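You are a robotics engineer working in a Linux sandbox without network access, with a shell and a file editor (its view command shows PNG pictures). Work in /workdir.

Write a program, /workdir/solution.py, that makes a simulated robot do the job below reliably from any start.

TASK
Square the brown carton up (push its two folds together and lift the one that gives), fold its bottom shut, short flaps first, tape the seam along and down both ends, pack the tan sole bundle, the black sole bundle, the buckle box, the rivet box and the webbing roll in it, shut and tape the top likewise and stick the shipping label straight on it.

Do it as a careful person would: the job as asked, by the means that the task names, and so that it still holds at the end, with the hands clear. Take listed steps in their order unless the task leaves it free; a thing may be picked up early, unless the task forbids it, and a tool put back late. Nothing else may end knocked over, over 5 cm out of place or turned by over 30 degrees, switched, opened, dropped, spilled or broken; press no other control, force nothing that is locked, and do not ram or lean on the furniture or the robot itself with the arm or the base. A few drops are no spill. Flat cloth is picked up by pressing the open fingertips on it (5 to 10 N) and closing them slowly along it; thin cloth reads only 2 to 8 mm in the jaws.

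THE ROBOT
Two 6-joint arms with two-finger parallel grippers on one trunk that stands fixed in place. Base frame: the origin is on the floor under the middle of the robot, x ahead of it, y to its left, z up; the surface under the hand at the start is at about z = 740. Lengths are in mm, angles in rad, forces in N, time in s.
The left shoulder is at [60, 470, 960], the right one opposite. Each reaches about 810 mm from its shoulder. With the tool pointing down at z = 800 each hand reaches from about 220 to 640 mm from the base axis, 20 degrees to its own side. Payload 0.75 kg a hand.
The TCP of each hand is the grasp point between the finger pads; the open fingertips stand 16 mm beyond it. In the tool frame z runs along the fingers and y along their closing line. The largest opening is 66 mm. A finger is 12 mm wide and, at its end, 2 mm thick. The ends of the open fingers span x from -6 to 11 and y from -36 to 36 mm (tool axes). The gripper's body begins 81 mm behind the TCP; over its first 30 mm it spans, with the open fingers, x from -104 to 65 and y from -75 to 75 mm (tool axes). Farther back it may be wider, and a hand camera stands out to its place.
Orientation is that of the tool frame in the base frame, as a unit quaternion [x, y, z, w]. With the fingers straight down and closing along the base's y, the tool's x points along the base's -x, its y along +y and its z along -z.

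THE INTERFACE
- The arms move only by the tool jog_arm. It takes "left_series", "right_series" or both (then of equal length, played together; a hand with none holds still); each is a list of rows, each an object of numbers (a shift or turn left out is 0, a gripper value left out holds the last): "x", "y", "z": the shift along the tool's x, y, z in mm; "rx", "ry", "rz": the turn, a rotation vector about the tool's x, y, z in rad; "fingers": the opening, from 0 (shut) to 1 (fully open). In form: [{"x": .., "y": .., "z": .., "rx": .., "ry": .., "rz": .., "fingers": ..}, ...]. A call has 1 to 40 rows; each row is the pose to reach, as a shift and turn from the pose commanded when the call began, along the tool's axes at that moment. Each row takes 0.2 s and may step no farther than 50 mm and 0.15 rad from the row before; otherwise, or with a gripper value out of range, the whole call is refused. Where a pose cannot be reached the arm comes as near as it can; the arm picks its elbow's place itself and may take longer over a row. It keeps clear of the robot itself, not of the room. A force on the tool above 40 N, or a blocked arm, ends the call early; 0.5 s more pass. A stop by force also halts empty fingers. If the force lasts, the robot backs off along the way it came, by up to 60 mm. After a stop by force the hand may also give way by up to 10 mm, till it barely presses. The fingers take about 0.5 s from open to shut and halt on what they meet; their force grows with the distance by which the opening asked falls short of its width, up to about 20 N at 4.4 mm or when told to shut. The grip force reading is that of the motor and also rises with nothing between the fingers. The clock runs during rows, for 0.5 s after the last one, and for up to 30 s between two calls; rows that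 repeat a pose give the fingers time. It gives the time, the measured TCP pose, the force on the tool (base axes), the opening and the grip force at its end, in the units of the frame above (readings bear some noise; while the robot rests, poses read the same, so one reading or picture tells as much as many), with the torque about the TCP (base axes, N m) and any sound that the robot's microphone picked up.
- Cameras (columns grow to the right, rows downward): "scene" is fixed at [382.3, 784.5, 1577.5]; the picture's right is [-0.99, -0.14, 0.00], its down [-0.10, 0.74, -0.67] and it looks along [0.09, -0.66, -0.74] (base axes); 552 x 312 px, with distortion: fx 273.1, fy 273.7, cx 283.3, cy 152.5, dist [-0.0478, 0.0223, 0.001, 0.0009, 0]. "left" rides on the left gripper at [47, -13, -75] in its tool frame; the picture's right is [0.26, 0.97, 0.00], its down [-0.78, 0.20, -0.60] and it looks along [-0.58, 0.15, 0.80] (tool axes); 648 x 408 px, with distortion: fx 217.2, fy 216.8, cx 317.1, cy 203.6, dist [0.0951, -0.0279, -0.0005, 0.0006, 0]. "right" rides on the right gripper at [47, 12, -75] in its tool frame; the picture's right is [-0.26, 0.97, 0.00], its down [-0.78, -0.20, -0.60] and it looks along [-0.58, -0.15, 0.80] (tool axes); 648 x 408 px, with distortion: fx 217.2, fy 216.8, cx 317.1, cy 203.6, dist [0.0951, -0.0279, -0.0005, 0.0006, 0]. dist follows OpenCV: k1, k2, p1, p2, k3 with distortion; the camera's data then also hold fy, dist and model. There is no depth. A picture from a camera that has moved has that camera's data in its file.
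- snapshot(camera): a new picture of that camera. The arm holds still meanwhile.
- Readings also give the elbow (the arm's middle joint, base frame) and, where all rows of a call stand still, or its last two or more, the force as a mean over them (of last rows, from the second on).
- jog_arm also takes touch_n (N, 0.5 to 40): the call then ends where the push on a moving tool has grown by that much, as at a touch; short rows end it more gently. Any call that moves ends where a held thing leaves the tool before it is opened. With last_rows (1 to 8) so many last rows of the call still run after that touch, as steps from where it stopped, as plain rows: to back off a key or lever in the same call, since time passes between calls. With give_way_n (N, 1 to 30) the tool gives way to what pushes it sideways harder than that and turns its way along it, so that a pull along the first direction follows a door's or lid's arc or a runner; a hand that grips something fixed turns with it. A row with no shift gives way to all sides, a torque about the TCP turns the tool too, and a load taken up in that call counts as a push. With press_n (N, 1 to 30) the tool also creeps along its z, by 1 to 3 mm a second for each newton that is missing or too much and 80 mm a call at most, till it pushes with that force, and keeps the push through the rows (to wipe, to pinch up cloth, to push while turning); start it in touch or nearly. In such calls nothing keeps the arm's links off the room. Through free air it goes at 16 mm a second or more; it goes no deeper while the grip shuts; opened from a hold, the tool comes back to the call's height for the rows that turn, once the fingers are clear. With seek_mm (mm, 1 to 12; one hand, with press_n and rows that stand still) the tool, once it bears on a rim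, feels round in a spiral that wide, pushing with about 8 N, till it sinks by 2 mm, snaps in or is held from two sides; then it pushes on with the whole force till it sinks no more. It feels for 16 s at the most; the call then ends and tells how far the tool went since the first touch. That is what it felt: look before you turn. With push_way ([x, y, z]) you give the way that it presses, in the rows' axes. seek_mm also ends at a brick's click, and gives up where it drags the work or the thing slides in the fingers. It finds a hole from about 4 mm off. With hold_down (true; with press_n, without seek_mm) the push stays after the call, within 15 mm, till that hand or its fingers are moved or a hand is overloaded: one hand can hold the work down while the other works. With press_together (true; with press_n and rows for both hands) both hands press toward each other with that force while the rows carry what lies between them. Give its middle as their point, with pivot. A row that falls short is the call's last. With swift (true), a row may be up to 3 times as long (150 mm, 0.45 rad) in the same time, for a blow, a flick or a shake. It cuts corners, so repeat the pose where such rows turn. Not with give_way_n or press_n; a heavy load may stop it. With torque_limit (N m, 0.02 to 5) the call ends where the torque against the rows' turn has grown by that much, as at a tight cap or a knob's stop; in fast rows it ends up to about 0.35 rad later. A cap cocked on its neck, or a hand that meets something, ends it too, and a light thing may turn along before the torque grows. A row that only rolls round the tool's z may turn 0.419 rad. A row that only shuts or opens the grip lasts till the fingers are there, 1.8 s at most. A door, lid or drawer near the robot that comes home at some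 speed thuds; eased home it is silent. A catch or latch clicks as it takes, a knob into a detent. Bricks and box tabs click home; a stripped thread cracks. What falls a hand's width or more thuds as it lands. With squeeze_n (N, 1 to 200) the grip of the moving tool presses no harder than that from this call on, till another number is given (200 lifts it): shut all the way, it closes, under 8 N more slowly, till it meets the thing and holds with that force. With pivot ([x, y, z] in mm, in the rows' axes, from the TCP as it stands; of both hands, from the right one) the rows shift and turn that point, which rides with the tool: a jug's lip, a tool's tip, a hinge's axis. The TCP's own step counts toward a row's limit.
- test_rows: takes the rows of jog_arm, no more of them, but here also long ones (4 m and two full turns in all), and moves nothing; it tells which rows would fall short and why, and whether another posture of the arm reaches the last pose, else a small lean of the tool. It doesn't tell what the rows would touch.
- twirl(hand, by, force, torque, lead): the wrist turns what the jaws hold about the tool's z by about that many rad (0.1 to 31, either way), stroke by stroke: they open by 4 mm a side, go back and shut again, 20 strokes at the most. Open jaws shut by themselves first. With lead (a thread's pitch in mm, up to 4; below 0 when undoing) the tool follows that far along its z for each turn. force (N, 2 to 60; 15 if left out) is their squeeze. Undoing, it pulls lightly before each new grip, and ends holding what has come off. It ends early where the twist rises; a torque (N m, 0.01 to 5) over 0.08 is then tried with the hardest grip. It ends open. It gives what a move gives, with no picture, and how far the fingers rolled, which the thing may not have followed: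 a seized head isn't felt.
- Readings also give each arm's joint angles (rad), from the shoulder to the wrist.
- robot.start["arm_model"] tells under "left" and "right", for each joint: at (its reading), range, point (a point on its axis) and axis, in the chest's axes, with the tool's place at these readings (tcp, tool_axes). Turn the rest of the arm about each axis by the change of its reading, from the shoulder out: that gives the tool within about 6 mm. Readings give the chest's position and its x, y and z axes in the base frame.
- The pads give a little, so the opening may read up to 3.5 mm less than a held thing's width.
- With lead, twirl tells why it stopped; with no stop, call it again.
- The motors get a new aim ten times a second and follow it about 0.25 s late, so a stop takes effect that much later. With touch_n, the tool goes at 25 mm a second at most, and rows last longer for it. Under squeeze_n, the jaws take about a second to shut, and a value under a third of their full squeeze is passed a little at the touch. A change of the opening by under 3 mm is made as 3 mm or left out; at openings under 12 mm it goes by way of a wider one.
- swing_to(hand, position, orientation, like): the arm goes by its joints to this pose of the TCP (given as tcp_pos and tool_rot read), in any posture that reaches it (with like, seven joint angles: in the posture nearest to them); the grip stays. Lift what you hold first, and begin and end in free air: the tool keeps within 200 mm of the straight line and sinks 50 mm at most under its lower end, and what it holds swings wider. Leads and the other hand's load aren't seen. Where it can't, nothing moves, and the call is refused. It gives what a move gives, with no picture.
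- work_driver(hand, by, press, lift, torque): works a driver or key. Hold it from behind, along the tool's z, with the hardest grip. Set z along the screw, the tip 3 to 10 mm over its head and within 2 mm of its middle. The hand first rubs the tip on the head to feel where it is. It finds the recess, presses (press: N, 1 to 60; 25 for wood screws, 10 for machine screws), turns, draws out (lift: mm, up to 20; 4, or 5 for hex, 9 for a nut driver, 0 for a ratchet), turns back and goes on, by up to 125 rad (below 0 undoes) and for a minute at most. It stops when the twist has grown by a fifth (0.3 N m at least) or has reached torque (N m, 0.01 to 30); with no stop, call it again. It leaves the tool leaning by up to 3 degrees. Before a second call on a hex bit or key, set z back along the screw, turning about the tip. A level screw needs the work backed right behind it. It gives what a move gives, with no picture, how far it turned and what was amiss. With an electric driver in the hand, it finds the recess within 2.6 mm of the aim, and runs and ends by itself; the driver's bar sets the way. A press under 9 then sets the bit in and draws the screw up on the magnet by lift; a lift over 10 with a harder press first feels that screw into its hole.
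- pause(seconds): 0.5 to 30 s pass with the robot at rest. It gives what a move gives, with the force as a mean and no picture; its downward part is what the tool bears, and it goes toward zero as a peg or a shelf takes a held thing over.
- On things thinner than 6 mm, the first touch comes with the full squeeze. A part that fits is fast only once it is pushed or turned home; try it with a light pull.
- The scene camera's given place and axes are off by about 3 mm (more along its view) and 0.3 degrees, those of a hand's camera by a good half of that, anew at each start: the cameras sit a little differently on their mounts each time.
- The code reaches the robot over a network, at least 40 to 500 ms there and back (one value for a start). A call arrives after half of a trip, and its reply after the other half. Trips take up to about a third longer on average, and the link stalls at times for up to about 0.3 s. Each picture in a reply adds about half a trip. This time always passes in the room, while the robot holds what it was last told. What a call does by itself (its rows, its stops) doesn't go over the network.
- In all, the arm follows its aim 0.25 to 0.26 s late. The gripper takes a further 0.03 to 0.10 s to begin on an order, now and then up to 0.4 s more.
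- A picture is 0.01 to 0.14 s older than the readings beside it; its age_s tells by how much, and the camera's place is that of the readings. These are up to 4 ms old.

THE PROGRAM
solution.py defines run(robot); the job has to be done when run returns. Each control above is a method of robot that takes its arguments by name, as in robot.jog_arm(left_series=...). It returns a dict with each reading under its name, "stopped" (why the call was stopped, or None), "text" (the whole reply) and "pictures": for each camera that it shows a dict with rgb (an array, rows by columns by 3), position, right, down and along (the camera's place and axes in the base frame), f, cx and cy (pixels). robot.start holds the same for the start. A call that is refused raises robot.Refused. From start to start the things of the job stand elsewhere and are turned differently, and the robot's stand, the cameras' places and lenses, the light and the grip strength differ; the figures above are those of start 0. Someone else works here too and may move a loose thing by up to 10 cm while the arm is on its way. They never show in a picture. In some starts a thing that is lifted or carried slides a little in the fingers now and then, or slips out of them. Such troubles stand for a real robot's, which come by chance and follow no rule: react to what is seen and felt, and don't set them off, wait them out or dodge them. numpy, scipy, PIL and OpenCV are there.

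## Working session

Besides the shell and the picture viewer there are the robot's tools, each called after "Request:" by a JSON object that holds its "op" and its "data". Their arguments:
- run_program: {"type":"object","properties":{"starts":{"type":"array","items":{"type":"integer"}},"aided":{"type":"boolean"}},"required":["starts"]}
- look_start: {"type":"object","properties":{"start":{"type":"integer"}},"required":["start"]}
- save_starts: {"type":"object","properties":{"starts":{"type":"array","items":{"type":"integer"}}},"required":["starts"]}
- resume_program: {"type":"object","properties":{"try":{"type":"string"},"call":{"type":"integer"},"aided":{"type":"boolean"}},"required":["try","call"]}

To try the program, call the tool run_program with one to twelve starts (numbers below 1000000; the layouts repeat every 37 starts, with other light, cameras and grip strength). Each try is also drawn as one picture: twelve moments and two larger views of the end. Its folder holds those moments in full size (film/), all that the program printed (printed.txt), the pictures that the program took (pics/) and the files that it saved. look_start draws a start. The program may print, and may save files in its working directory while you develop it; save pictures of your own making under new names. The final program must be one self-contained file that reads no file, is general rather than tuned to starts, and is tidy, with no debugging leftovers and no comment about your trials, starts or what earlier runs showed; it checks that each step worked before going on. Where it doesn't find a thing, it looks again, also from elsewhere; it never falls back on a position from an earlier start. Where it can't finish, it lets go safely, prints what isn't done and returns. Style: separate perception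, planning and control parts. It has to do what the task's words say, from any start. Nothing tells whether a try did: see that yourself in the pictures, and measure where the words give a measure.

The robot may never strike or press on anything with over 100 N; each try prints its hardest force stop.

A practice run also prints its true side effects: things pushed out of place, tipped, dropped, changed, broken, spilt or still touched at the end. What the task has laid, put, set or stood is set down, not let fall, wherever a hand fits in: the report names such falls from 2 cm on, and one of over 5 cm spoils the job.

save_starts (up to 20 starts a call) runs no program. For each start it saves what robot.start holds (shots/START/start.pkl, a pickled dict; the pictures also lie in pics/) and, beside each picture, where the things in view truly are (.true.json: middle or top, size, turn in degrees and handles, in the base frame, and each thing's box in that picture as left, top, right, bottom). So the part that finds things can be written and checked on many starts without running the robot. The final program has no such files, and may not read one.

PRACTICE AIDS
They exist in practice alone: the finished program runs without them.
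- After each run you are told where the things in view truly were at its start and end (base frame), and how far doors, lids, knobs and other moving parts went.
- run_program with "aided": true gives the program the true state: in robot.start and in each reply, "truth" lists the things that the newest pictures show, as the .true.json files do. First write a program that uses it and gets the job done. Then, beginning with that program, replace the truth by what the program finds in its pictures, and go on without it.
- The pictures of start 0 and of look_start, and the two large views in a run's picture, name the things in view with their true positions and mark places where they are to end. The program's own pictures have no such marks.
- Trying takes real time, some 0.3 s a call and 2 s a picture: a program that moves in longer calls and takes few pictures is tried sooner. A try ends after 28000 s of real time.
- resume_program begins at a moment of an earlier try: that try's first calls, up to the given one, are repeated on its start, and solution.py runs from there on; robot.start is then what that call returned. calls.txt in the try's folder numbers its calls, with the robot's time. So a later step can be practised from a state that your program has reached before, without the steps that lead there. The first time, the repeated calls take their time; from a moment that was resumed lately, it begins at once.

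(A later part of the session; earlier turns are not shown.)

```bash
cd /workdir && cat src/control.py src/dev.py
```

```text
# ======================================================================
# Control: soft arms made to follow poses
# ======================================================================

FRICTION_BAND = vec(0.005, 0.010, 0.008, 0.003, 0.0023, 0.005)
SAG = np.array([[0, 0, 0, 0], [0.0165, 0.010, 0.0024, 0], [0, 0.0098, 0.0022, 0],
                [0, 0, 0.009, 0], [0, 0, 0.005, 0], [0, 0, 0, 0]])
COMPLIANCE = vec(0.0105, 0.0035, 0.003, 0.022, 0.0125, 0.012)
ROW_TIME, ROW_SHIFT, ROW_TURN, LONGEST_SHIFT, LONGEST_TURN = 0.2, 32.0, 0.10, 46.0, 0.14


def in_steps(ways, step, turn, least=1, about=TIP):
    """Equally long lists of poses, filled in alike so that no step is longer than given."""
    filled = {side: way[:1] for side, way in ways.items()}
    for k in range(len(next(iter(ways.values()))) - 1):
        gaps = np.array([as_six(inv(way[k]) @ way[k + 1]) for way in ways.values()])
        count = max(least, int(np.ceil(max(np.linalg.norm(gaps[:, :3], axis=1).max() / step,
                                           np.linalg.norm(gaps[:, 3:], axis=1).max() / turn))))
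        for side, way in ways.items():
            filled[side] += [between(way[k], way[k + 1], i / count, about) for i in range(1, count + 1)]
    return filled


def row(change, fingers):
    values = dict(zip(('x', 'y', 'z', 'rx', 'ry', 'rz'), as_six(change).tolist()))
    return values if fingers is None else {**values, 'fingers': float(np.clip(fingers / 66.0, 0, 1))}


class Arm:
    """One arm: turns wanted tool poses into commands that allow for sag and joint friction."""

    def __init__(self, side, reading):
        self.side = side
        self.offset = np.zeros(6)
        self.bias = np.zeros(6)
        self.way = np.zeros(6)
        self.push = np.zeros(3)
        self.push_at = vec(0, 0, TIP)
        self.weight, self.weight_at, self.load = 0.0, np.zeros(3), []
        self.read(reading)
        self.rejoin()

    def read(self, reading):
        self.q = np.delete(reading[self.side + '_joint angles'], 2)
        self.force = np.array(reading[self.side + '_wrist_force'])
        self.width = reading[self.side + '_grip_width']

    def sag(self, q):
        """How far the joints yield to gravity, to the load and to the push that the hand is to give."""
        axes, points, links = joint_axes(self.side, q)
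        torque = (np.cross(axes, place(links[3], self.push_at) - points) @ self.push
                  + np.cross(axes, place(links[3], self.weight_at) - points)[:, 2] * self.weight) / 1000
        return (SAG * gravity_levers(self.side, q)).sum(1) - COMPLIANCE * torque

    @property
    def pose(self):
        """Where the tool is believed to be."""
        return forward(self.side, self.q + self.offset)

    @property
    def lag(self):
        """How far the fingertips are from where they were sent."""
        return tip_of(self.pose) - tip_of(self.goal)

    def boxes(self):
        """Boxes round the arm and what it holds."""
        return (hand_boxes(self.pose, self.width) + limb_solids(self.side, self.q)[:2]
                + [place(self.pose, box) for box in self.load])

    def carry(self, load=(), weight=0.0, weight_at=(0, 0, 0), push_at=(0, 0, TIP)):
        """Tell what the hand holds, all in the tool's frame."""
        self.load, self.weight, self.weight_at, self.push_at = list(load), weight, vec(*weight_at), vec(*push_at)

    def rejoin(self, commanded_here=False):
        """Take the present place as the goal, as after a stop."""
        self.goal, self.q_goal = self.pose, self.q.copy()
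        self.command = forward(self.side, self.q if commanded_here else self.aim(self.q))
        self.push = np.zeros(3)

    def aim(self, q):
        """The joint command that brings the readings to q."""
        return q - self.sag(q) + FRICTION_BAND * self.way + self.bias

    def postures(self, poses):
        """The joint readings to aim for along a list of poses."""
        q, found = self.q_goal + self.offset, []
        for T in poses:
            after = nearest_posture(self.side, T, q)
            if after is None or joint_margin(after) < 0.03 or np.abs(after - q).max() > 0.9:
                raise Trouble(f'the {self.side} arm cannot reach {np.round(T[:3, 3])}')
            q = after
            found.append(q - self.offset)
        return found

    def commands(self, poses, pushes):
        """The poses to command, beginning with the present command, for the hand to pass through these."""
        found = [self.command]
        for T, q, self.push in zip(poses, self.postures(poses), pushes):
            self.way = np.clip(self.way + (q - self.q_goal) / 0.0015, -1, 1)
            self.goal, self.q_goal, self.command = T, q, forward(self.side, self.aim(q))
            found.append(self.command)
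        return found

    def correct(self, offset):
        """From now on take the joints to stand this much beyond their readings."""
        self.offset = offset
        self.goal = forward(self.side, self.q_goal + offset)

    def learn(self, gain):
        """Fold the error left after a move through free air into later commands."""
        self.bias += gain * np.clip(self.q_goal - self.q, -0.05, 0.05) * (np.abs(self.way) == 1)
        self.q_goal = self.q.copy()


class Rig:
    """Both arms and the cameras."""

    def __init__(self, robot):
        self.robot = robot
        self.arms = {side: Arm(side, robot.start) for side in SIDE}
        self.eyes = Eyes(self.arms)
        self.reply = robot.start
        self.bench = None

    def take(self, reply):
        self.reply = reply
        for arm in self.arms.values():
            arm.read(reply)

    def look(self, camera):
        return self.eyes.view(camera, self.robot.snapshot(camera=camera)['pictures'][camera])

    def play(self, tracks, fingers=None, push=None, **options):
        """Run equally long lists of poses, one row each.  Returns why it stopped early, or None.

        `push` gives, for a hand, the force that it is to exert by the last row, or one for each row."""
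        fingers = fingers if isinstance(fingers, dict) else dict.fromkeys(tracks, fingers)
        for side, track in tracks.items():
            self.arms[side].postures(track)
        ways = {}
        for side, track in tracks.items():
            arm = self.arms[side]
            wanted = np.array((push or {}).get(side, arm.push), float)
            ways[side] = arm.commands(track, wanted if wanted.ndim == 2 else np.linspace(arm.push, wanted, len(track) + 1)[1:])
        ways = in_steps(ways, LONGEST_SHIFT, LONGEST_TURN, about=0)
        for first in range(0, len(next(iter(ways.values()))) - 1, 40):
            series = {side + '_series': [row(inv(way[first]) @ T, fingers.get(side)) for T in way[first + 1:first + 41]]
                      for side, way in ways.items()}
            self.take(self.robot.jog_arm(**series, **options))
            stopped = self.reply['stopped'] or ('short of its goal' if 'out of reach' in self.reply['text'] else None)
            if stopped:
                for side in tracks:
                    self.arms[side].rejoin('now the measured one' in self.reply['text'])
                return stopped
        return None

    def move(self, left=None, right=None, speed=160.0, free=False, fingers=None, rows=1, push=None, **options):
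        """Go through waypoints with one hand or both in step; `free` says that nothing is touched at the end."""
        ways = {side: way if isinstance(way, list) else [way]
                for side, way in (('left', left), ('right', right)) if way is not None}
        count = max(len(way) for way in ways.values())
        ways = {side: [self.arms[side].goal] + way + way[-1:] * (count - len(way)) for side, way in ways.items()}
        step = min(ROW_SHIFT, speed * ROW_TIME)
        change = max([np.linalg.norm(force - self.arms[side].push) for side, force in (push or {}).items()], default=0)
        ways = in_steps(ways, step, min(ROW_TURN, step / 100), max(rows, int(change / count / 3) + 1))
        stopped = self.play({side: way[1:] for side, way in ways.items()}, fingers, push, **options)
        if free and not stopped:
            for side in ways:
                self.arms[side].learn(0.7)
        return stopped

    def go(self, side, way, **options):
        return self.move(**{side: way}, **options)

    def travel(self, side, T, fingers=None, without=()):
        """Go round all that is known, but for the named things, to a pose in free air."""
        arm, other = self.arms[side], self.arms[OTHER[side]]
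        widths = arm.width, arm.width if fingers is None else fingers
        shapes = [thinned(np.concatenate([hand_points(np.eye(4), width)] + [skin(box, 12.0) for box in arm.load]), 12.0)
                  for width in widths]
        out, rest = route(side, arm.q_goal + arm.offset, posture(side, T), shapes, self.bench.obstacles(*without) + other.boxes())
        if abs(widths[0] - widths[1]) > 4 and len(out) > 2:
            self.follow(side, out)
            self.follow(side, rest, fingers)
        else:
            self.follow(side, out + rest[1:], fingers)
        arm.learn(0.7)

    def follow(self, side, way, fingers=None):
        """Pass through postures at an even pace."""
        poses = [forward(side, q) for q in way]
        steps = np.array([as_six(inv(A) @ B) for A, B in zip(poses, poses[1:])])
        rows = np.r_[0, np.cumsum(np.maximum(np.linalg.norm(steps[:, :3], axis=1) / ROW_SHIFT,
                                             np.linalg.norm(steps[:, 3:], axis=1) / ROW_TURN))]
        times = np.linspace(0, rows[-1], int(rows[-1]) + 2)[1:]
        track = [forward(side, q) for q in np.column_stack([np.interp(times, rows, joint) for joint in np.transpose(way)])]
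        stopped = self.play({side: track}, fingers, {side: np.zeros((len(track), 3))})
        if stopped:
            raise Trouble(f'the {side} hand was stopped on its way: {stopped}')

    def settle(self, *sides):
        """Work off the remaining error of hands that hang free."""
        for _ in range(3):
            late = [side for side in sides if np.linalg.norm(self.arms[side].lag) > 1.5]
            if not late:
                break
            self.move(**{side: self.arms[side].goal for side in late}, free=True)

    def rehearse(self, starts, ends, tolerance=1.0, speed=25.0):
        """Repeat a short approach through free air, correcting it each time, until it ends at the right height."""
        for _ in range(5):
            self.move(**{side: [starts[side], ends[side]] for side in ends}, speed=speed)
            if all(abs(self.arms[side].lag[2]) < tolerance for side in ends):
                break
            for side in ends:
                self.arms[side].learn(0.9)

    def grip(self, squeeze=200.0, **widths):
        """Open or shut hands and wait until the fingers have come to rest."""
        for _ in range(4):
            before = {side: self.arms[side].width for side in widths}
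            self.take(self.robot.jog_arm(**{side + '_series': [row(np.eye(4), width)] * 2 for side, width in widths.items()},
                                         squeeze_n=squeeze))
            if all(min(abs(self.arms[side].width - value) for value in (before[side], widths[side] or -9)) < 1.5 for side in widths):
                break


import pickle, os, sys, copy
np.set_printoptions(precision=1, suppress=True, linewidth=200)
RESUME = None
class Spy:
    """dev proxy: counts calls, logs replies and state"""
    def __init__(s, robot):
        s.r = robot; s.Refused = robot.Refused; s.start = robot.start; s.n = 0; s.truth = {}; s.log = []; s.rig = None; s.now={}
        s.see(robot.start, 'start', {})
    def see(s, r, name, kw):
        s.now = {t['name']: t for t in r.get('truth', [])}
        s.truth.update(s.now)
        pics = r.get('pictures', {})
        for c, p in pics.items():
            if not MOCK: cv2.imwrite(f'p{s.n:03d}_{c}.png', np.ascontiguousarray(p['rgb'][:, :, ::-1]))
        e = {k: v for k, v in r.items() if k != 'pictures'}
        e['cams'] = {c: {k: v for k, v in p.items() if k != 'rgb'} for c, p in pics.items()}
        s.log.append(dict(n=s.n, name=name, reply=e, eyes=copy.deepcopy({k: v for k, v in s.rig.eyes.__dict__.items() if k != 'arms'}) if s.rig else None, arms=copy.deepcopy({h: a.__dict__ for h, a in s.rig.arms.items()}) if s.rig else None))
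        extra = [l for l in r.get('text', '').split('\n') if not l.startswith(('t:', 'left_', 'right_', 'chest', 'left joints', 'right joints', 'taken'))]
        extra=[l for l in extra if l and not (l.startswith('stops so far') and not r['stopped'])]
        if extra and name != 'start': print(f'   !!{s.n}', ' / '.join(extra)[:230])
    def __getattr__(s, name):
        def call(**kw):
            r = getattr(s.r, name)(**kw); s.n += 1; s.see(r, name, kw); return r
        return call
def show(*sides, tag=''):
    out = f'{spy.n:3d} {tag}'
    for h in sides:
        a = g.arms[h]
        out += f' {h[0]} tip{tip_of(a.pose).round().astype(int)} lag{a.lag.round().astype(int)} F{a.force.round().astype(int)} w{a.width:.0f}'
    print(out)
def box(tag=''):
    T = spy.now
    print(f'{spy.n:3d} {tag} box:', ' '.join(f"{''.join(w[0] for w in n.split()[2:])}={t['now']:.0f}" for n, t in sorted(T.items()) if 'now' in t),
          (T['brown carton inside']['top'], T['brown carton inside']['yaw']) if 'brown carton inside' in T else '')
def ang(T=None):
    for n, t in (spy.now if T is None else T).items():
        if n.endswith(('left wall', 'right wall')): return t['now']
        if n.endswith('back wall'): return 180 - t['now']
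    return -1
def mark(name, **extra):
    state = dict(n=spy.n, rig={k: v for k, v in g.__dict__.items() if k not in ('robot','bench')}, bench=dump_bench(), truth=spy.truth, now=spy.now, extra=extra)
    state['rig'] = dict(state['rig'], arms={h: a.__dict__ for h, a in g.arms.items()}, reply=None, eyes={k: v for k, v in g.eyes.__dict__.items() if k != 'arms'})
    pickle.dump(state, open(f'mark_{name}.pkl', 'wb')); print(f'== mark {name} at call {spy.n}')
MOCK = False
def run(robot):
    global g, spy, L, R, S
    spy = Spy(robot); g = Rig(spy); spy.rig = g; S = {}
    if RESUME:
        state = pickle.load(open(f'/workdir/runs/{RESUME[0]}/mark_{RESUME[1]}.pkl', 'rb'))
        for h, d in state['rig'].pop('arms').items(): g.arms[h].__dict__.update(d)
        g.eyes.__dict__.update(state['rig'].pop('eyes'))
        state['rig'].pop('reply'); g.__dict__.update(state['rig'])
        spy.n = state['n']; spy.truth = dict(state['truth'], **({} if MOCK else spy.truth)); S = state['extra']
        if MOCK: spy.now = state.get('now', spy.truth)
        if MOCK: robot.adopt(g)
        if state.get('bench'): load_bench(state['bench'])
    L, R = g.arms['left'], g.arms['right']
    try: main()
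    except Trouble as e:
        import traceback; print('TROUBLE', e, [f.lineno for f in traceback.extract_tb(sys.exc_info()[2]) if f.name == 'main'], traceback.extract_tb(sys.exc_info()[2])[1].line)
    finally: pickle.dump(spy.log, open('log.pkl', 'wb'))

def tcarton(T=None):
    """true carton frame from truth entries"""
    T = spy.now if T is None else T
    a = ang(T)
    if a < 0: a = spy.__dict__.get('shear', 2.0)
    spy.shear = a
    fl = {(n.split()[3], n.split()[2]): t['now'] for n, t in T.items() if n.endswith('flap')}
    pl = carton_plates(a, fl); A, B, U, V = [], [], [], []
    ys = dict(front=(0, 1, 0), left=(0, -cos(a), sin(a)), back=(0, -1, 0), right=(0, cos(a), -sin(a)))
    for n, t in T.items():
        w = n.split()
        if n == 'brown carton': A.append(pl['front'].mean(0)); B.append(t['centre'])
        elif n.endswith('wall') and w[0] == 'brown': A.append(pl[w[2]].mean(0)); B.append(t['centre']); U.append((-1, 0, 0)); V.append(t['axis'])
        elif n.endswith('flap'): A.append(pl[w[3], w[2]].mean(0)); B.append(t['centre']); U.append(vec(*ys[w[2]]) * (1 if w[3] == 'bottom' else -1)); V.append(t['axis'])
    if len(A) < 2: return None
    A, B = np.array(A), np.array(B, float)
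    M = (B - B.mean(0)).T @ (A - A.mean(0)) + 3000 * np.array(V).T @ np.array(U)
    u, _, vt = np.linalg.svd(M); Rm = u @ np.diag([1, 1, np.linalg.det(u @ vt)]) @ vt
    return frame(Rm, B.mean(0) - Rm @ A.mean(0))

def tbox(legs=True):
    if MOCK and g.bench is not None and g.bench.carton is not None: return g.bench.carton
    """standing carton from truth"""
    C = tcarton(); a = spy.shear; m = place(C, tube_middle(a)); up = 'bottom' if C[2, 0] < 0 else 'top'
    fl = {n.split()[2]: t['now'] for n, t in spy.truth.items() if n.endswith(up + ' flap')}
    yaw = np.degrees(np.arctan2(C[1, 1], C[0, 1]))
    if up == 'top': fl = dict(fl, front=fl['back'], back=fl['front']); a = 180 - a
    if abs(wrap(yaw - 70)) > 90: yaw = wrap(yaw + 180); fl = dict(front=fl['back'], back=fl['front'], left=fl['right'], right=fl['left'])
    return Carton(m[0], m[1], yaw, a, up == 'bottom', fl)
def pb(tag=''):
    b = tbox(); C = tcarton(); legs = [round(t['now']) for n, t in sorted(spy.now.items()) if n.endswith(('front top flap', 'back top flap'))]
    print(f'{spy.n:3d} {tag} box {b.x:.0f},{b.y:.0f},{place(C, tube_middle(spy.shear))[2]:.0f} h{b.yaw:.0f} sh{b.shear:.0f} tilt{np.degrees(np.arccos(min(1, abs(C[2, 0])))):.0f}', ' '.join(f'{k[0]}{v:.0f}' for k, v in b.flaps.items()), 'legs', legs)
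def gun():
    t = spy.truth['red tape gun']; return level(*t['centre'][:2], t['yaw'], 778) @ shift(141, -50, 0)
def pg(b,tag=''):
    """believed and true roller place in the rim frame"""
    U=L.pose@inv(GUN_GRIP); t=spy.now.get('red tape gun'); B=inv(b.rim)@U
    s=f'{spy.n:3d} {tag} roller {B[:3,3].round()} lean {np.degrees(np.arctan2(-B[0,0],-B[2,0])):.0f} lag{(U[:3,3]-(L.goal@inv(GUN_GRIP))[:3,3]).round()} F{(inv(b.rim)[:3,:3]@L.force).round()} w{L.width:.1f}'
    if t: s+=f" err c{(inv(b.rim)[:3,:3]@(t['centre']-place(U,(-141,50,0)))).round()} h{(inv(b.rim)[:3,:3]@(t['handles'][0]-place(U,(-234,32,0)))).round()}"
    print(s)
    for n,t in spy.now.items():
        if n not in spy.known: spy.known.add(n); print('NEW',t)
def peek(side,b,at,frm,dist=120,obst=()):
    d=unit(vec(*at)-vec(*frm)); return choose(side,[b@tool(vec(*at)-d*dist,d,(0,0,1))@rz(k) for k in (0,180,90,-90)],lambda T:[T],list(obst),66)

def dump_bench():
    if g.bench is None: return None
    d=dict(g.bench.__dict__); c=d['carton']; d['carton']=None if c is None else (type(c).__name__,c.__dict__); return d
def load_bench(d):
    g.bench=Bench(d['edge'],d['boards']); g.bench.__dict__.update(d)
    if d['carton'] is not None: c=object.__new__(globals()[d['carton'][0]]); c.__dict__.update(d['carton'][1]); g.bench.carton=c
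def tgood(n):
    t=spy.truth[n]; return level(*t['centre'][:2],wrap(t['yaw']+90,180),t['centre'][2]-GOODS[n][2]/2)
def tbench():
    B=g.bench=Bench(level(250,0,0),{'right':vec(470,-325,0),'left':vec(460,385,0)})
    B.goods={n:tgood(n) for n in GOODS}; B.label=level(525,460,0,LABEL_Z); return B

def see(tag=''):
    g.look('scene')
    if not MOCK: pb(tag)
    g.bench.carton=tbox(); return g.bench.carton
def why(side,poses,obstacles,width,tips=0):
    for k,T in enumerate(poses):
        f=inverse(side,T); st=np.linalg.norm(T[:3,3]-HAND*T[:3,2]-shoulder(side))
        boxes=obstacles[k] if isinstance(obstacles[0],list) else obstacles; P=hand_points(T,width,tips)
        gs=[gap(P,[b]) for b in boxes]; j=int(np.argmin(gs)); i=int(np.argmin([gap(p[None],[boxes[j]]) for p in P]))
        print(f'  st{st:.0f}',np.degrees(f[0]).round() if f else None,f'gap {gs[j]:.0f} box{j}',boxes[j].mean(0).round(),'hand pt',place(inv(T),P[i]).round())
```

```bash
cd /workdir && cat src/job.py
```

```text
def touch_down(rig, sides, depth):
    """Lower the hands until they rest on something; returns the fingertip heights there."""
    start = {s: rig.arms[s].goal for s in sides}
    found, gone = {}, 0.0
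    while len(found) < len(sides) and gone < depth:
        gone += 3.0
        rig.move(**{s: shift(z=-gone) @ start[s] for s in sides if s not in found}, speed=20)
        for s in sides:
            if s not in found and rig.arms[s].lag[2] > 3.0:
                found[s] = tip_of(rig.arms[s].pose)[2]
    return found


SURVEY = [(400, 110, 950, 20, -90, -30), (500, 110, 890, 20, -30, -30), (400, 110, 890, 0, -120, 90),
          (350, 230, 890, 40, 0, 0), (500, 350, 950, 40, -30, 120), (350, 350, 890, 40, -150, 30), (380, 400, 1060, 0, 0, 0)]


def leaning(side, x, y, z, tilt=0.0, towards=0.0, yaw=0.0):
    """A pose of the left hand, or its mirror image for the right one; at yaw 0 the camera is on the robot's side."""
    s = SIDE[side]
    return tool((x, s * y, z), (sin(tilt) * cos(towards), s * sin(tilt) * sin(towards), -cos(tilt)), (-cos(yaw), -s * sin(yaw), 0))


def survey(rig):
    views = [rig.eyes.view(camera, picture) for camera, picture in rig.robot.start['pictures'].items()]
    for left, right in zip((6, 0, 1, 2, 3, 4, 5), (6, 3, 4, 5, 0, 1, 2)):
        rig.move(leaning('left', *SURVEY[left]), leaning('right', *SURVEY[right]), free=True, fingers=66)
        views += [rig.look(camera) for camera in ('left', 'right', 'scene')[:3 if left in (6, 2) else 2]]
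    offsets, boards, edge, flat, tally = rig.eyes.calibrate(views)
    for side, arm in rig.arms.items():
        arm.correct(offsets[side])
    return boards, edge, flat, tally


def open_tube(rig, C, slide):
    """Push the two folds together and lift the right one until the tube is open."""
    left, right = rig.arms['left'], rig.arms['right']

    def span():
        return np.linalg.norm(place(left.pose, (0, 33, TIP)) - place(right.pose, (0, -33, TIP)))

    def follow(shears, forces, speed, rows=2):
        for shear, force in zip(shears, forces):
            L, R, way = opening_stage(C, shear, heights, slide)
            if rig.move(L, R, speed=speed, rows=rows, push={'left': -force * way * (1, 1, 0), 'right': force * way}):
                raise Trouble('the carton blocks the hands')

    for heights in ((2, 8.5), (1.5, 10), (1, 7), (3, 8.5)):
        ready, near = (opening_stage(C, 2, heights, slide, back_off)[:2] for back_off in (13, 5))
        rig.move(*[[shift(z=h) @ T for h in (90, 16)] for T in ready], fingers=66, free=True)
        rig.rehearse({side: shift(z=3) @ T for side, T in zip(SIDE, ready)}, dict(zip(SIDE, near)))
        rig.move(*opening_stage(C, 2, heights, slide)[:2], speed=12)
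        follow((2,), (8,), 10, rows=5)
        flat = span()
        if abs(flat - LENGTH - WIDTH) < 8:
            follow((4, 6, 10, 13, 16, 23, 30), (12, 16, 18, 18, 17, 16, 15), 40)
            print('span', flat, span(), ang())
            if flat - 25 < span() < flat - 3:
                break
            follow((16, 10, 2), (12, 10, 4), 40)
        rig.move(*[[T, shift(z=30) @ T] for T in near], speed=40, push={'left': (0, 0, 0), 'right': (0, 0, 0)})
    else:
        raise Trouble('neither fold gives')
    follow((45, 60, 72, 82), (15, 14, 12, 10), 60)
    print('max', ang())
    return heights


def make_way(rig, side, T, without=()):
    """Take a hand away if it is near where the other one is to go."""
    if gap(np.concatenate([hand_points(T, 66), hand_points(T @ shift(z=-55), 66)]), rig.arms[side].boxes()) < 30:
        rig.travel(side, home(side), without=without)


def approach(rig, poses, widths, without=()):
    """Bring both hands, one after the other, to poses in free air."""
    for side in SIDE:
        make_way(rig, side, poses[OTHER[side]], without)
    for side, T in poses.items():
        rig.travel(side, T, widths[side], without)
    rig.settle(*poses)


def turn_over(rig, goal, force=8.0):
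    """Take the carton between the hands by two opposite corners, roll it half a turn and stand it on its taped bottom."""
    carton = rig.bench.carton
    start = carton.rim @ shift(z=-63) @ rz(DIAGONAL)
    end = level(goal.x, goal.y, goal.yaw - DIAGONAL, TABLE_Z + 63 + CARD / 2)
    high = [level(*A[:2, 3], heading(A), 935) for A in (start, end)]
    stages = [(start, 0), (high[0], 0)] + [(between(*high, k ** 2 / 36, 0), 30 * k) for k in range(1, 7)] + [(end, 180)]
    body = [place(inv(start), plate) for plate in carton.solids()]

    def pose(stage, option, off=0.0):
        (A, roll), (side, way, camera, tilts, swivel) = stage, option
        return A @ rx(way * roll) @ straddle(side, carton.shear, np.interp(roll, (0, 180), tilts), camera, swivel, off)

    def both(stages, off=0.0):
        return {side: [pose(stage, hands[side], off) for stage in stages] for side in SIDE}

    def pushes(stage):
        return {side: -SIDE[side] * force * stage[0][:3, 0] + vec(0, 0, 0.6) for side in SIDE}

    shares = [{side: [(side, way, camera, tilts, swivel) for swivel in (0, -8, 8) for camera in (1, -1)
                      for tilts in ((25, -35), (15, -40), (35, -40), (35, -30))] for side in SIDE} for way in (1, -1)]
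    obstacles = [rig.bench.obstacles('carton') + [place(A @ rx(roll), plate) for plate in body] * (roll % 180 == 0)
                 for A, roll in stages]
    hands = choose_both(shares, lambda option: [pose(stage, option, 18) for stage in stages], obstacles,
                        dict.fromkeys(SIDE, 66), what='turn the carton over')
    print(hands)
    approach(rig, {side: pose(stages[0], hands[side], 30) for side in SIDE}, dict.fromkeys(SIDE, 66))
    rig.move(**both(stages[:1]), speed=40)
    rig.move(**both(stages[:1]), push=pushes(stages[0])); show('left','right')
    for k in (1,3,5,7):
        rig.move(**both(stages[max(1,k-1):k+1]), speed=100, push=pushes(stages[k])); show('left','right'); rig.look('scene'); C=tcarton(); print(place(C,tube_middle(90)).round(),(C[:3,0]*57).round())
    rig.move(**both([(shift(z=12) @ end, 180)]), speed=80); rig.look('scene'); C=tcarton(); print(place(C,tube_middle(90)).round(),(C[:3,0]*57).round())
    rig.move(**both([(shift(z=-2) @ end, 180)]), speed=25); show('left','right')
    rig.move(**both(stages[-1:], 30), speed=60, push=dict.fromkeys(SIDE, (0, 0, 0)))
    rig.bench.carton = goal


def bend(rig, names, angles, rest, force, alongs=(0,), width=0.0):
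    """Push two opposite flaps, one with each hand, to some angles in turn; they are expected to come to rest at `rest`."""
    carton = rig.bench.carton
    strokes = list(zip([carton.flaps] + [dict.fromkeys(names, angle) for angle in angles], angles))

    def stroke(start, end, shares):
        way = np.sign(end - start[names[0]])
        return [(carton.changed({name: start[name] + k * (end - start[name]) for name in names}), way) for k in shares]

    def pose(stage, option, off=0.0):
        (bent, way), (name, along, pointing) = stage, option
        return pressing(bent, name, bent.flaps[name], pointing, way, along, off=off, width=width)

    def both(stages, off=0.0):
        return {side: [pose(stage, hands[side], off)[0] for stage in stages] for side in SIDE}

    checked = [stage for start, end in strokes for stage in stroke(start, end, (0, 0.5, 1))]
    shares = [{side: [(name, along, T) for T in (astride() if width else pointings((15, 30, 45)))] for side, name in zip(SIDE, order)}
              for along in alongs for order in (names, names[::-1])]
    hands = choose_both(shares, lambda option: [pose(stage, option, 14)[0] for stage in checked],
                        [rig.bench.obstacles('carton') + bent.solids() for bent, _ in checked],
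                        dict.fromkeys(SIDE, width), what='bend the flaps')
    approach(rig, {side: pose(checked[0], hands[side], 14)[0] for side in SIDE}, dict.fromkeys(SIDE, width))
    for start, end in strokes:
        stages = stroke(start, end, np.linspace(0, 1, 5))
        rig.move(**both(stages[:1]), speed=40, push=dict.fromkeys(SIDE, (0, 0, 0)))
        rig.move(**both(stages[1:]), speed=60, push={side: force * pose(stages[-1], hands[side])[1] for side in SIDE})
        rig.robot.pause(seconds=2.5); rig.look('scene'); MOCK or pb('held')
    rig.move(**both(stroke(dict.fromkeys(names, end), rest, (0.5, 1))[:0] + [(bent, stages[0][1]) for bent, _ in stroke(dict.fromkeys(names, end), rest, (0.5, 1))], 10), speed=90, push=dict.fromkeys(SIDE, (0, 0, 0)))
    rig.bench.carton = carton.changed(dict.fromkeys(names, rest))


def pack(rig, name):
    """Take one of the goods with the right hand and set it down in its place in the carton."""
    bench, arm = rig.bench, rig.arms['right']
    length, width, height = GOODS[name]
    for _ in range(3):
        grip, take, way = packing(bench, name)
        rig.travel('right', shift(z=90) @ take, 66); rig.settle('right'); rig.look('right')
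        rig.move(right=shift(z=40) @ take, speed=100, free=True); rig.robot.pause(seconds=1); rig.look('right')
        was, bench.goods[name] = bench.goods[name], tgood(name)
        if np.linalg.norm((was - bench.goods[name])[:3, 3]) < 3: break
    rig.move(right=take, speed=60, free=True)
    rig.grip(12, right=0)
    arm.carry([goods_box(name, inv(grip))], 1.5, place(inv(grip), (0, 0, height / 2)))
    del bench.goods[name]
    rig.move(right=shift(z=50) @ take, speed=80, free=True); show('right')
    rig.travel('right', way[0]); rig.settle('right'); rig.look('right')
    rig.move(right=way[1:3], speed=100, free=True)
    rig.move(right=way[3], speed=30)
    arm.carry()
    rig.grip(right=min(66, arm.width + 14))
    bench.goods[name] = slot(bench.carton, name)
    rig.move(right=[way[3] @ shift(z=-25), way[0]], free=True); rig.look('right')
    if not MOCK: print((inv(bench.goods[name])@tgood(name)[:,3])[:3], wrap(spy.truth[name]['yaw']-bench.carton.yaw,180), spy.truth[name].get('tilt'))


LONG_FLAP = {'left': 'back', 'right': 'front'}


def pinch(rig, side, T, without=(), opening=30.0):
    """Go to a flap and shut the fingers on it."""
    rig.travel(side, T @ shift(z=-55), opening, without)
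    rig.settle(side)
    rig.go(side, T, speed=80, free=True)
    rig.grip(**{side: 0})
    if not (MOCK or 1.2 < rig.arms[side].width < 6):
        raise Trouble(f'the {side} hand has missed the flap')


def release(rig, *sides, opening=18.0):
    """Open the fingers and draw them back."""
    rig.grip(**dict.fromkeys(sides, opening))
    rig.move(**{side: rig.arms[side].goal @ shift(z=-50) for side in sides}, speed=100, push=dict.fromkeys(sides, (0, 0, 0)))


def fold_short_flap(rig, name):
    """Bend a short flap well in while the other hand steadies the open tube by its front flap."""
    bench, carton, holder = rig.bench, rig.bench.carton, OTHER[name]
    grip = choose(holder, [on_flap(carton, 'front', G) for G in flap_grips(carton, 'front', holder, 60, 50, (35, 50))],
                  lambda T: [T @ shift(z=-55), T], bench.obstacles('front'), 30, what='hold the front flap')
    near = towards_end(carton, name, 'front')
    arc = [(carton.flaps[name], 55)] + [(angle, np.interp(angle, (25, 90), (55, 32)))
                                        for angle in (15, 30, 50, 70, 90, 110, 128) if angle > min(carton.flaps[name], 80)]

    def pose(option, angle, along, off=0.0):
        tilt, roll = option
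        pointing = rx(roll) @ ry(SIDE[name] * tilt) @ tool((0, 0, 0), (0, 0, -1), (0, -1, 0))
        return pressing(carton, name, angle, pointing, 1, near * along, 52, off)

    pointing = choose(name, [(tilt, roll) for tilt in (15, 30, 45) for roll in (18, 12)],
                      lambda option: [pose(option, *stage)[0] for stage in arc],
                      bench.obstacles(name) + hand_boxes(grip, 0), 0, what='fold its short flap')
    print(pointing)
    make_way(rig, name, grip)
    pinch(rig, holder, grip)
    rig.travel(name, pose(pointing, *arc[0], 20)[0], 0)
    rig.settle(name)
    rig.go(name, [pose(pointing, *stage)[0] for stage in arc[:-3]], speed=60)
    rig.go(name, [pose(pointing, *stage)[0] for stage in arc[-3:]], speed=60, push={name: 10 * pose(pointing, *arc[-1])[1]})
    rig.robot.pause(seconds=2.5); show('left', 'right'); rig.look('scene'); MOCK or pb('held')
    rig.go(name, [pose(pointing, *stage)[0] for stage in ((105, 32), (80, 32), (50, 32))], speed=90, push={name: (0, 0, 0)})
    release(rig, holder)
    bench.carton = carton.changed({name: 73.0}, shear=88.0)


def fold_long_flaps(rig, goal):
    """Hold the short flaps down, fold the long ones over them, and take the carton to where it is to be taped."""
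    bench, carton = rig.bench, rig.bench.carton
    way = [carried(carton, goal, share) for share in (0, 1 / 3, 2 / 3, 1)]

    def held(side, grip):
        name = LONG_FLAP[side]
        return ([on_flap(carton, name, grip) @ shift(z=-55)] + [on_flap(carton, name, grip, angle) for angle in (None, 35, 70)]
                + [on_flap(stage, name, grip, 62) for stage in way[1:]] + [on_flap(goal, name, grip, 45) @ shift(z=-50)])

    grips = {side: choose(side, flap_grips(carton, name, side, 76, 46, (55, 45, 65)), lambda grip: held(side, grip),
                          bench.obstacles('carton'), 30, what='fold its long flap') for side, name in LONG_FLAP.items()}

    def rolled(side, angle, stage=carton, lift=0.0):
        return shift(z=lift) @ on_flap(stage, LONG_FLAP[side], grips[side], angle)

    holder = 'left' if carton.y > 0 else 'right'
    helper = OTHER[holder]
    boxes = (bench.obstacles('left', 'right') + carton.changed({LONG_FLAP[helper]: 45}).solids(('left', 'right'))
             + hand_boxes(rolled(helper, 45), 0))
    option = choose(holder, [(SIDE[helper] * across, tilt, camera) for tilt in (0, 7, 14, 21) for across in (12, 0, 24, -12, -24)
                             for camera in (1, -1)],
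                    lambda option: [wedge(carton, *option, height) for height in (-12, 40, 70)], boxes, 56,
                    what='hold the short flaps down')
    print('wedge', holder, option)
    make_way(rig, holder, rolled(helper, None))
    pinch(rig, helper, rolled(helper, None))
    rig.travel(holder, wedge(carton, *option, 60), 56)
    rig.go(holder, wedge(carton, *option, 32), free=True)
    rig.settle(holder)
    rig.go(holder, wedge(carton, *option, -18), speed=40); show(holder); rig.look('scene'); MOCK or pb('wedge')
    rig.go(helper, [rolled(helper, angle) for angle in (15, 30, 45)], speed=60); rig.look('scene'); MOCK or pb('45')
    rig.go(holder, wedge(carton, *option, 85), speed=100, fingers=40)
    rig.go(helper, [rolled(helper, angle) for angle in (57, 70)], speed=60)
    bench.carton = carton.changed({LONG_FLAP[helper]: 70, 'left': 88, 'right': 88}); rig.look('scene'); MOCK or pb('70')
    pinch(rig, holder, rolled(holder, None))
    rig.go(holder, [rolled(holder, angle) for angle in (15, 30, 45, 57, 70)], speed=60)
    rig.robot.pause(seconds=2); rig.look('scene'); MOCK or pb('both')
    bear = dict.fromkeys(SIDE, (0, 0, 0.5 if carton.legs else 3.0))
    rig.move(**{side: [rolled(side, 62), rolled(side, 62, lift=10)] for side in SIDE}, speed=40, push=bear)
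    rig.move(**{side: [rolled(side, 62, stage, 10) for stage in way[1:]] for side in SIDE}, speed=100); show('left','right'); rig.look('scene'); MOCK or pb('carried')
    rig.move(**{side: [rolled(side, angle, goal) for angle in (62, 48)] for side in SIDE}, speed=40,
             push=dict.fromkeys(SIDE, (0, 0, 0)))
    release(rig, *SIDE)
    bench.carton = goal.changed({'front': 39, 'back': 39, 'left': 85, 'right': 85})
```

Request:
{"op": "resume_program", "data": {"try": "runs/064_start1", "call": 443, "aided": true}}

```text
start 1: the program ran to its end; ended at 1029 s after 133 calls; force stops 0; side effects: none; picture: runs/065_start1/film.png
truly, at the start (base frame, mm): tan sole bundle middle [405.0, -250.0, 768.0], turned -87.0 degrees; brown carton inside top [395.0, 100.0, 823.0], turned -90.0 degrees; black sole bundle middle [405.0, -340.0, 768.0], turned -87.0 degrees; buckle box middle [560.0, -242.0, 767.0], turned -94.0 degrees; rivet box middle [560.0, -320.0, 765.0], turned -94.0 degrees; webbing roll middle [545.0, -403.0, 761.0], turned -90.0 degrees; shipping label middle [525.0, 460.0, 824.0], turned -90.0 degrees; brown carton right bottom flap middle [353.0, -90.0, 745.0], turned to -0.0 degrees (shut 90.0, open 0.0); brown carton back bottom flap middle [349.0, -60.0, 751.0], turned to 0.0 degrees (shut 90.0, open 0.0); brown carton back wall middle [440.0, -60.0, 751.0], turned to 178.0 degrees (shut 90.0, open 0.0); sample board middle [470.0, -325.0, 744.0], turned -90.0 degrees; brown carton left bottom flap middle [353.0, 130.0, 748.0], turned to 0.0 degrees (shut 90.0, open 0.0); brown carton front bottom flap middle [349.0, 100.0, 742.0], turned to 0.0 degrees (shut 90.0, open 0.0); brown carton back top flap middle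 [531.0, -60.0, 751.0], turned to 0.0 degrees (shut 90.0, open 0.0); brown carton left wall middle [440.0, 130.0, 748.0], turned to 2.0 degrees (shut 90.0, open 0.0); brown carton left top flap middle [527.0, 130.0, 748.0], turned to 0.0 degrees (shut 90.0, open 0.0)
truly, at the end (base frame, mm): brown carton middle [448.0, -71.0, 792.0], turned -132.0 degrees; shipping label middle [525.0, 460.0, 824.0], turned -90.0 degrees; brown carton front top flap middle [425.0, -50.0, 869.0], turned to 50.6 degrees (shut 90.0, open 0.0); brown carton right top flap middle [338.0, -70.0, 840.0], turned to 88.3 degrees (shut 90.0, open 0.0); brown carton back top flap middle [347.0, 14.0, 869.0], turned to 50.0 degrees (shut 90.0, open 0.0); brown carton left top flap middle [434.0, 35.0, 840.0], turned to 88.3 degrees (shut 90.0, open 0.0); brown carton right wall middle [312.0, -101.0, 792.0], turned to 88.5 degrees (shut 90.0, open 0.0); brown carton back wall middle [323.0, 35.0, 793.0], turned to 91.5 degrees (shut 90.0, open 0.0); brown carton left wall middle [460.0, 66.0, 792.0], turned to 88.5 degrees (shut 90.0, open 0.0); sample board middle [470.0, -325.0, 744.0], turned -90.0 degrees; red tape gun middle [459.0, 312.0, 778.0], turned 0.0 degrees; tape and label board middle [460.0, 385.0, 744.0], turned -90.0 degrees; label feeder middle [551.0, 460.0, 786.0], turned -90.0 degrees
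truly, parts that move: brown carton right bottom flap turns from 90 (shut) to 0 (open) degrees: -0 at the start, -0 to 89.9 on the way, 89.7 at the end; brown carton back bottom flap turns from 90 (shut) to 0 (open) degrees: 0 at the start, 0 to 90.2 on the way, 89.9 at the end; brown carton back wall turns from 90 (shut) to 0 (open) degrees: 178 at the start, 91.5 to 178 on the way, 91.5 at the end; brown carton left bottom flap turns from 90 (shut) to 0 (open) degrees: 0 at the start, 0 to 89.9 on the way, 89.7 at the end; brown carton front bottom flap turns from 90 (shut) to 0 (open) degrees: 0 at the start, 0 to 90.2 on the way, 89.9 at the end; brown carton back top flap turns from 90 (shut) to 0 (open) degrees: 0 at the start, -40.8 to 89.9 on the way, 50 at the end; brown carton left wall turns from 90 (shut) to 0 (open) degrees: 2 at the start, 2 to 88.5 on the way, 88.5 at the end; brown carton left top flap turns from 90 (shut) to 0 (open) degrees: 0 at the start, 0 to 134.6 on the way, 88.3 at the end
444  box 375,-49,793 h95 sh92 tilt0 f-41 l-0 b-40 r0 legs [-41, -40]
bend the flaps comfort 1.0
454 held box 374,-49,793 h97 sh92 tilt0 f-6 l-0 b-9 r0 legs [-6, -9]
456 rest box 374,-49,793 h98 sh92 tilt0 f-19 l-0 b-22 r0 legs [-19, -22]
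bend the flaps comfort 1.0
464 held box 373,-47,793 h100 sh92 tilt0 f5 l-0 b3 r0 legs [5, 3]
466 rest box 373,-47,792 h100 sh92 tilt0 f-9 l-0 b-10 r0 legs [-9, -10]
bend the flaps comfort 1.0
475 held box 372,-47,793 h100 sh92 tilt0 f13 l-0 b11 r0 legs [13, 11]
477 rest box 372,-46,793 h100 sh92 tilt0 f-0 l-0 b-2 r0 legs [0, -2]
bend the flaps comfort 0.58
488 held box 372,-46,792 h100 sh92 tilt0 f21 l-0 b20 r0 legs [21, 20]
492 held box 374,-47,793 h99 sh92 tilt0 f-18 l-0 b-18 r0 legs [-18, -18]
495 unsplayed box 374,-47,793 h99 sh92 tilt0 f-5 l-0 b-5 r0 legs [-5, -5]
== mark unsplayed at call 495
(15, 18)
508  l tip[281  -6 892] lag[ 1 -2  0] F[0 2 1] w3 r tip[ 346 -127  810] lag[ 2 -5 -3] F[0 3 9] w0
509 held box 375,-46,792 h101 sh92 tilt0 f-5 l-0 b-4 r136 legs [-5]
513 right box 375,-47,793 h100 sh92 tilt0 f-5 l-0 b-4 r78 legs [-5, -4]
(15, 18)
525  l tip[321  15 808] lag[-4  3 -4] F[ 0 -3  7] w0 r tip[ 305 -123  892] lag[3 0 0] F[ 0 -2  0] w3
526 held box 380,-48,792 h99 sh92 tilt0 f-5 l135 b-4 r78 legs [-5]
530 left box 379,-47,792 h99 sh92 tilt0 f-5 l77 b-4 r78 legs [-5, -4]
== mark shorts at call 530
wedge right (24.0, 0, -1)
540  r tip[355 -52 822] lag[-1 -1 -2] F[1 1 2] w52
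541 wedge box 380,-47,793 h99 sh92 tilt0 f-5 l97 b-4 r97 legs [-5, -4]
543 45 box 380,-48,793 h99 sh92 tilt0 f-5 l98 b43 r97 legs [-5, 43]
546 70 box 379,-48,793 h98 sh92 tilt0 f-5 l89 b68 r88 legs [-5, 68]
555 both box 380,-47,793 h99 sh92 tilt0 f68 l89 b69 r89 legs [68, 69]
557  l tip[470   7 877] lag[0 0 2] F[-9  2  0] w3 r tip[299 -41 876] lag[-2  2  1] F[3 4 0] w3
558 carried box 386,-17,804 h44 sh92 tilt0 f60 l89 b60 r89 legs [60, 60]
562 longs box 386,-18,793 h49 sh92 tilt0 f34 l88 b38 r88 legs [34, 38]
== mark longs at call 562
bend the flaps comfort 1.0
573 held box 386,-18,792 h49 sh92 tilt0 f90 l90 b90 r90 legs [90, 90]
576 pressed box 386,-18,793 h48 sh92 tilt0 f50 l88 b51 r88 legs [50, 51]
== mark pressed at call 576
```

```bash
cd /workdir && cat mock.py vlib.py truthutil.py; sed -n 170,185p src/percept.py
```

```text
import sys,pickle,os,numpy as np
sys.path.insert(0,'/workdir')
ns={}
exec(compile(open('/workdir/solution.py').read(),'/workdir/solution.py','exec'),ns); ns['MOCK']=True
from scipy.spatial.transform import Rotation
class M:
    class Refused(Exception): pass
    def __init__(s,start):
        s.start=pickle.load(open(f'/workdir/shots/{start}/start.pkl','rb'))
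        import truthutil
        s.start['truth']=list(truthutil.things(start).values()); s.w={'left':66,'right':66}
    def adopt(s,g): s.start['truth']=list(ns['spy'].now.values())
    def rep(s):
        r=dict(s.start); r['pictures']={}; r['text']='t:'
        for h,a in ns['g'].arms.items():
            r[h+'_joint angles']=list(np.insert(a.q_goal,2,0)); r[h+'_grip_width']=s.w[h]
        return r
    def jog_arm(s,**k):
        for h in s.w:
            prev=np.eye(4)
            for r in k.get(h+'_series',[]):
                T=ns['nudge'](np.array([r[a] for a in ('x','y','z','rx','ry','rz')])); d=ns['as_six'](ns['inv'](prev)@T); prev=T
                if np.linalg.norm(d[:3])>50 or np.linalg.norm(d[3:])>.15: print('ROW TOO LONG',d)
                if 'fingers' in r: s.w[h]=r['fingers']*66
        return s.rep()
    def swing_to(s,hand,position,orientation,like=None):
        r=s.rep(); a=ns['g'].arms[hand]; q=np.delete(like,2); r[hand+'_joint angles']=list(np.insert(q+a.sag(q)-ns['FRICTION_BAND']*a.way,2,0)); return r
    def pause(s,seconds): return s.rep()
    def snapshot(s,camera): return dict(s.start,text='')
m=M(int(sys.argv[1]) if len(sys.argv)>1 else 0)
os.chdir('/tmp'); ns['run'](m)
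import pickle,numpy as np,cv2,sys,glob
for f in ('kin','percept'): exec(compile(open(f'/workdir/src/{f}.py').read(),f'/workdir/src/{f}.py','exec'))
np.set_printoptions(precision=1,suppress=True,linewidth=200)
def load(run):
    """pictures of a run with the readings before them"""
    log=pickle.load(open(f'/workdir/runs/{run}/log.pkl','rb')); out=[]; last=None; truth={}
    for e in log:
        r=e['reply']; truth=dict(truth,**{t['name']:t for t in r.get('truth',[])})
        if 'left_joint angles' in r: last=r
        for c,p in r['cams'].items():
            p=dict(p,rgb=cv2.imread(f'/workdir/runs/{run}/p{e["n"]:03d}_{c}.png')[:,:,::-1])
            out.append(dict(n=e['n'],cam=c,pic=p,reading=last,truth=truth,arms=e['arms'],eyes=e.get('eyes'),q={h:np.delete(last[h+'_joint angles'],2) for h in SIDE},w={h:last[h+'_grip_width'] for h in SIDE}))
    return out
def mkview(s):
    v=View(s['pic'])
    for h in SIDE:
        T=forward(h,s['q'][h])
        if h==s['cam']: v.hide(finger_solids(T,s['w'][h]))
        else: v.hide(hand_solids(T,s['w'][h])+limb_solids(h,s['q'][h]))
    return v
def draw(v,parts,scale=1,wire=False):
    im=np.clip(v.rgb,0,255).astype(np.uint8)[:,:,::-1].copy(); im[v.hidden>0]=im[v.hidden>0]//2+np.uint8([40,0,0])
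    im=cv2.resize(im,None,fx=scale,fy=scale,interpolation=cv2.INTER_CUBIC)
    for c,solids in parts:
        if wire:
            pairs=np.array([(8*k+a,8*k+b) for k in range(len(solids)) for a,b in CUBE_EDGES]); share=np.tile(np.linspace(0,1,25),len(pairs)); pairs=np.repeat(pairs,25,0)
        else: pairs,share,normal=v.outline(solids)
        if not len(pairs): continue
        px,ok=v.project(along_edges(np.concatenate(solids),pairs,share))
        for u in px[ok]: cv2.circle(im,tuple(np.round((u+.5)*scale-.5).astype(int).tolist()),0 if wire else 1,(255,0,255),-1)
    return im
def tile(ims,cols,path):
    H=max(i.shape[0] for i in ims);W=max(i.shape[1] for i in ims); M=np.zeros(((len(ims)+cols-1)//cols*H,cols*W,3),np.uint8)
    for k,i in enumerate(ims): M[k//cols*H:k//cols*H+i.shape[0],k%cols*W:k%cols*W+i.shape[1]]=i
    cv2.imwrite(path,M)
exec(compile(open('/workdir/src/control.py').read(),'/workdir/src/control.py','exec'))
def eyes_of(s,raw=False):
    arms={h:Arm(h,s['reading']) for h in SIDE}; e=Eyes(arms)
    if s['arms'] and not raw:
        for h in SIDE: arms[h].__dict__.update(s['arms'][h]); arms[h].read(s['reading'])
        e.__dict__.update(s['eyes'])
    return e
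def view_of(s,raw=False): return eyes_of(s,raw).view(s['cam'],s['pic'])
def grey(a): return cv2.cvtColor(np.clip(128+127*a,0,255).astype(np.uint8),cv2.COLOR_GRAY2BGR)
def ortho(v,z,x0,x1,y0,y1,px=3,step=20):
    """top view at height z: up=+x, left=+y, with grid labels"""
    X,Y=np.meshgrid(np.arange(x1,x0,-1/px),np.arange(y1,y0,-1/px),indexing='ij')
    im=np.clip(v.from_above(v.rgb,z,np.dstack([X,Y]))[0],0,255).astype(np.uint8)[:,:,::-1].copy()
    for x in range(int(np.ceil(x0/step)*step),int(x1),step):
        r=int((x1-x)*px); cv2.putText(im,str(x),(0,r+4),0,.35,(0,255,255),1)
        for y in range(int(np.ceil(y0/step)*step),int(y1),step): cv2.circle(im,(int((y1-y)*px),r),1,(0,255,255),-1)
    for y in range(int(np.ceil(y0/step)*step),int(y1),step): cv2.putText(im,str(y),(int((y1-y)*px)-10,10),0,.35,(0,255,255),1)
    return im
def face(v,F,x0,x1,y0,y1,px=3,step=20):
    """picture rectified on the xy plane of frame F (x right, y up)"""
    Y,X=np.meshgrid(np.arange(y1,y0,-1/px),np.arange(x0,x1,1/px),indexing='ij')
    p,ok=v.project(place(F,np.dstack([X,Y,0*X]).reshape(-1,3))); p=np.where(ok[:,None],p,-50).reshape(*X.shape,2)
    im=np.clip(v.sample(v.rgb,p),0,255).astype(np.uint8)[:,:,::-1].copy()
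    for y in range(int(np.ceil(y0/step)*step),int(y1),step):
        r=int((y1-y)*px); cv2.putText(im,str(y),(0,r+4),0,.35,(0,255,255),1)
        for x in range(int(np.ceil(x0/step)*step),int(x1),step): cv2.circle(im,(int((x-x0)*px),r),1,(0,255,255),-1)
    for x in range(int(np.ceil(x0/step)*step),int(x1),step): cv2.putText(im,str(x),(int((x-x0)*px)-10,10),0,.35,(0,255,255),1)
    return im
import json,glob,pickle
def things(s):
    T={}
    for c in ('scene','left','right'):
        for t in json.load(open(f'shots/{s}/pics/000_{c}.true.json'))['things']:
            T.setdefault(t['name'],t)
    return T


COLOURS = {
    'card': lambda r, b, light: ramp(r - b, 0.16, 0.3) * ramp(r, -0.06, 0.03) * ramp(r, 0.55, 0.42),
    'board': lambda r, b, light: 1 - ramp(np.minimum(-r, -b), 0.04, 0.13),
    'table': lambda r, b, light: ramp(np.minimum(-r, -b), 0.04, 0.13),
}


def along_edges(corners, pairs, share):
    return corners[pairs[:, 0]] + (corners[pairs[:, 1]] - corners[pairs[:, 0]]) * share[:, None]


def fit(views, model, guess, spread, reaches, cameras=None):
    """Adjust parameters until the model's outlines lie on the colour steps in the views.
```

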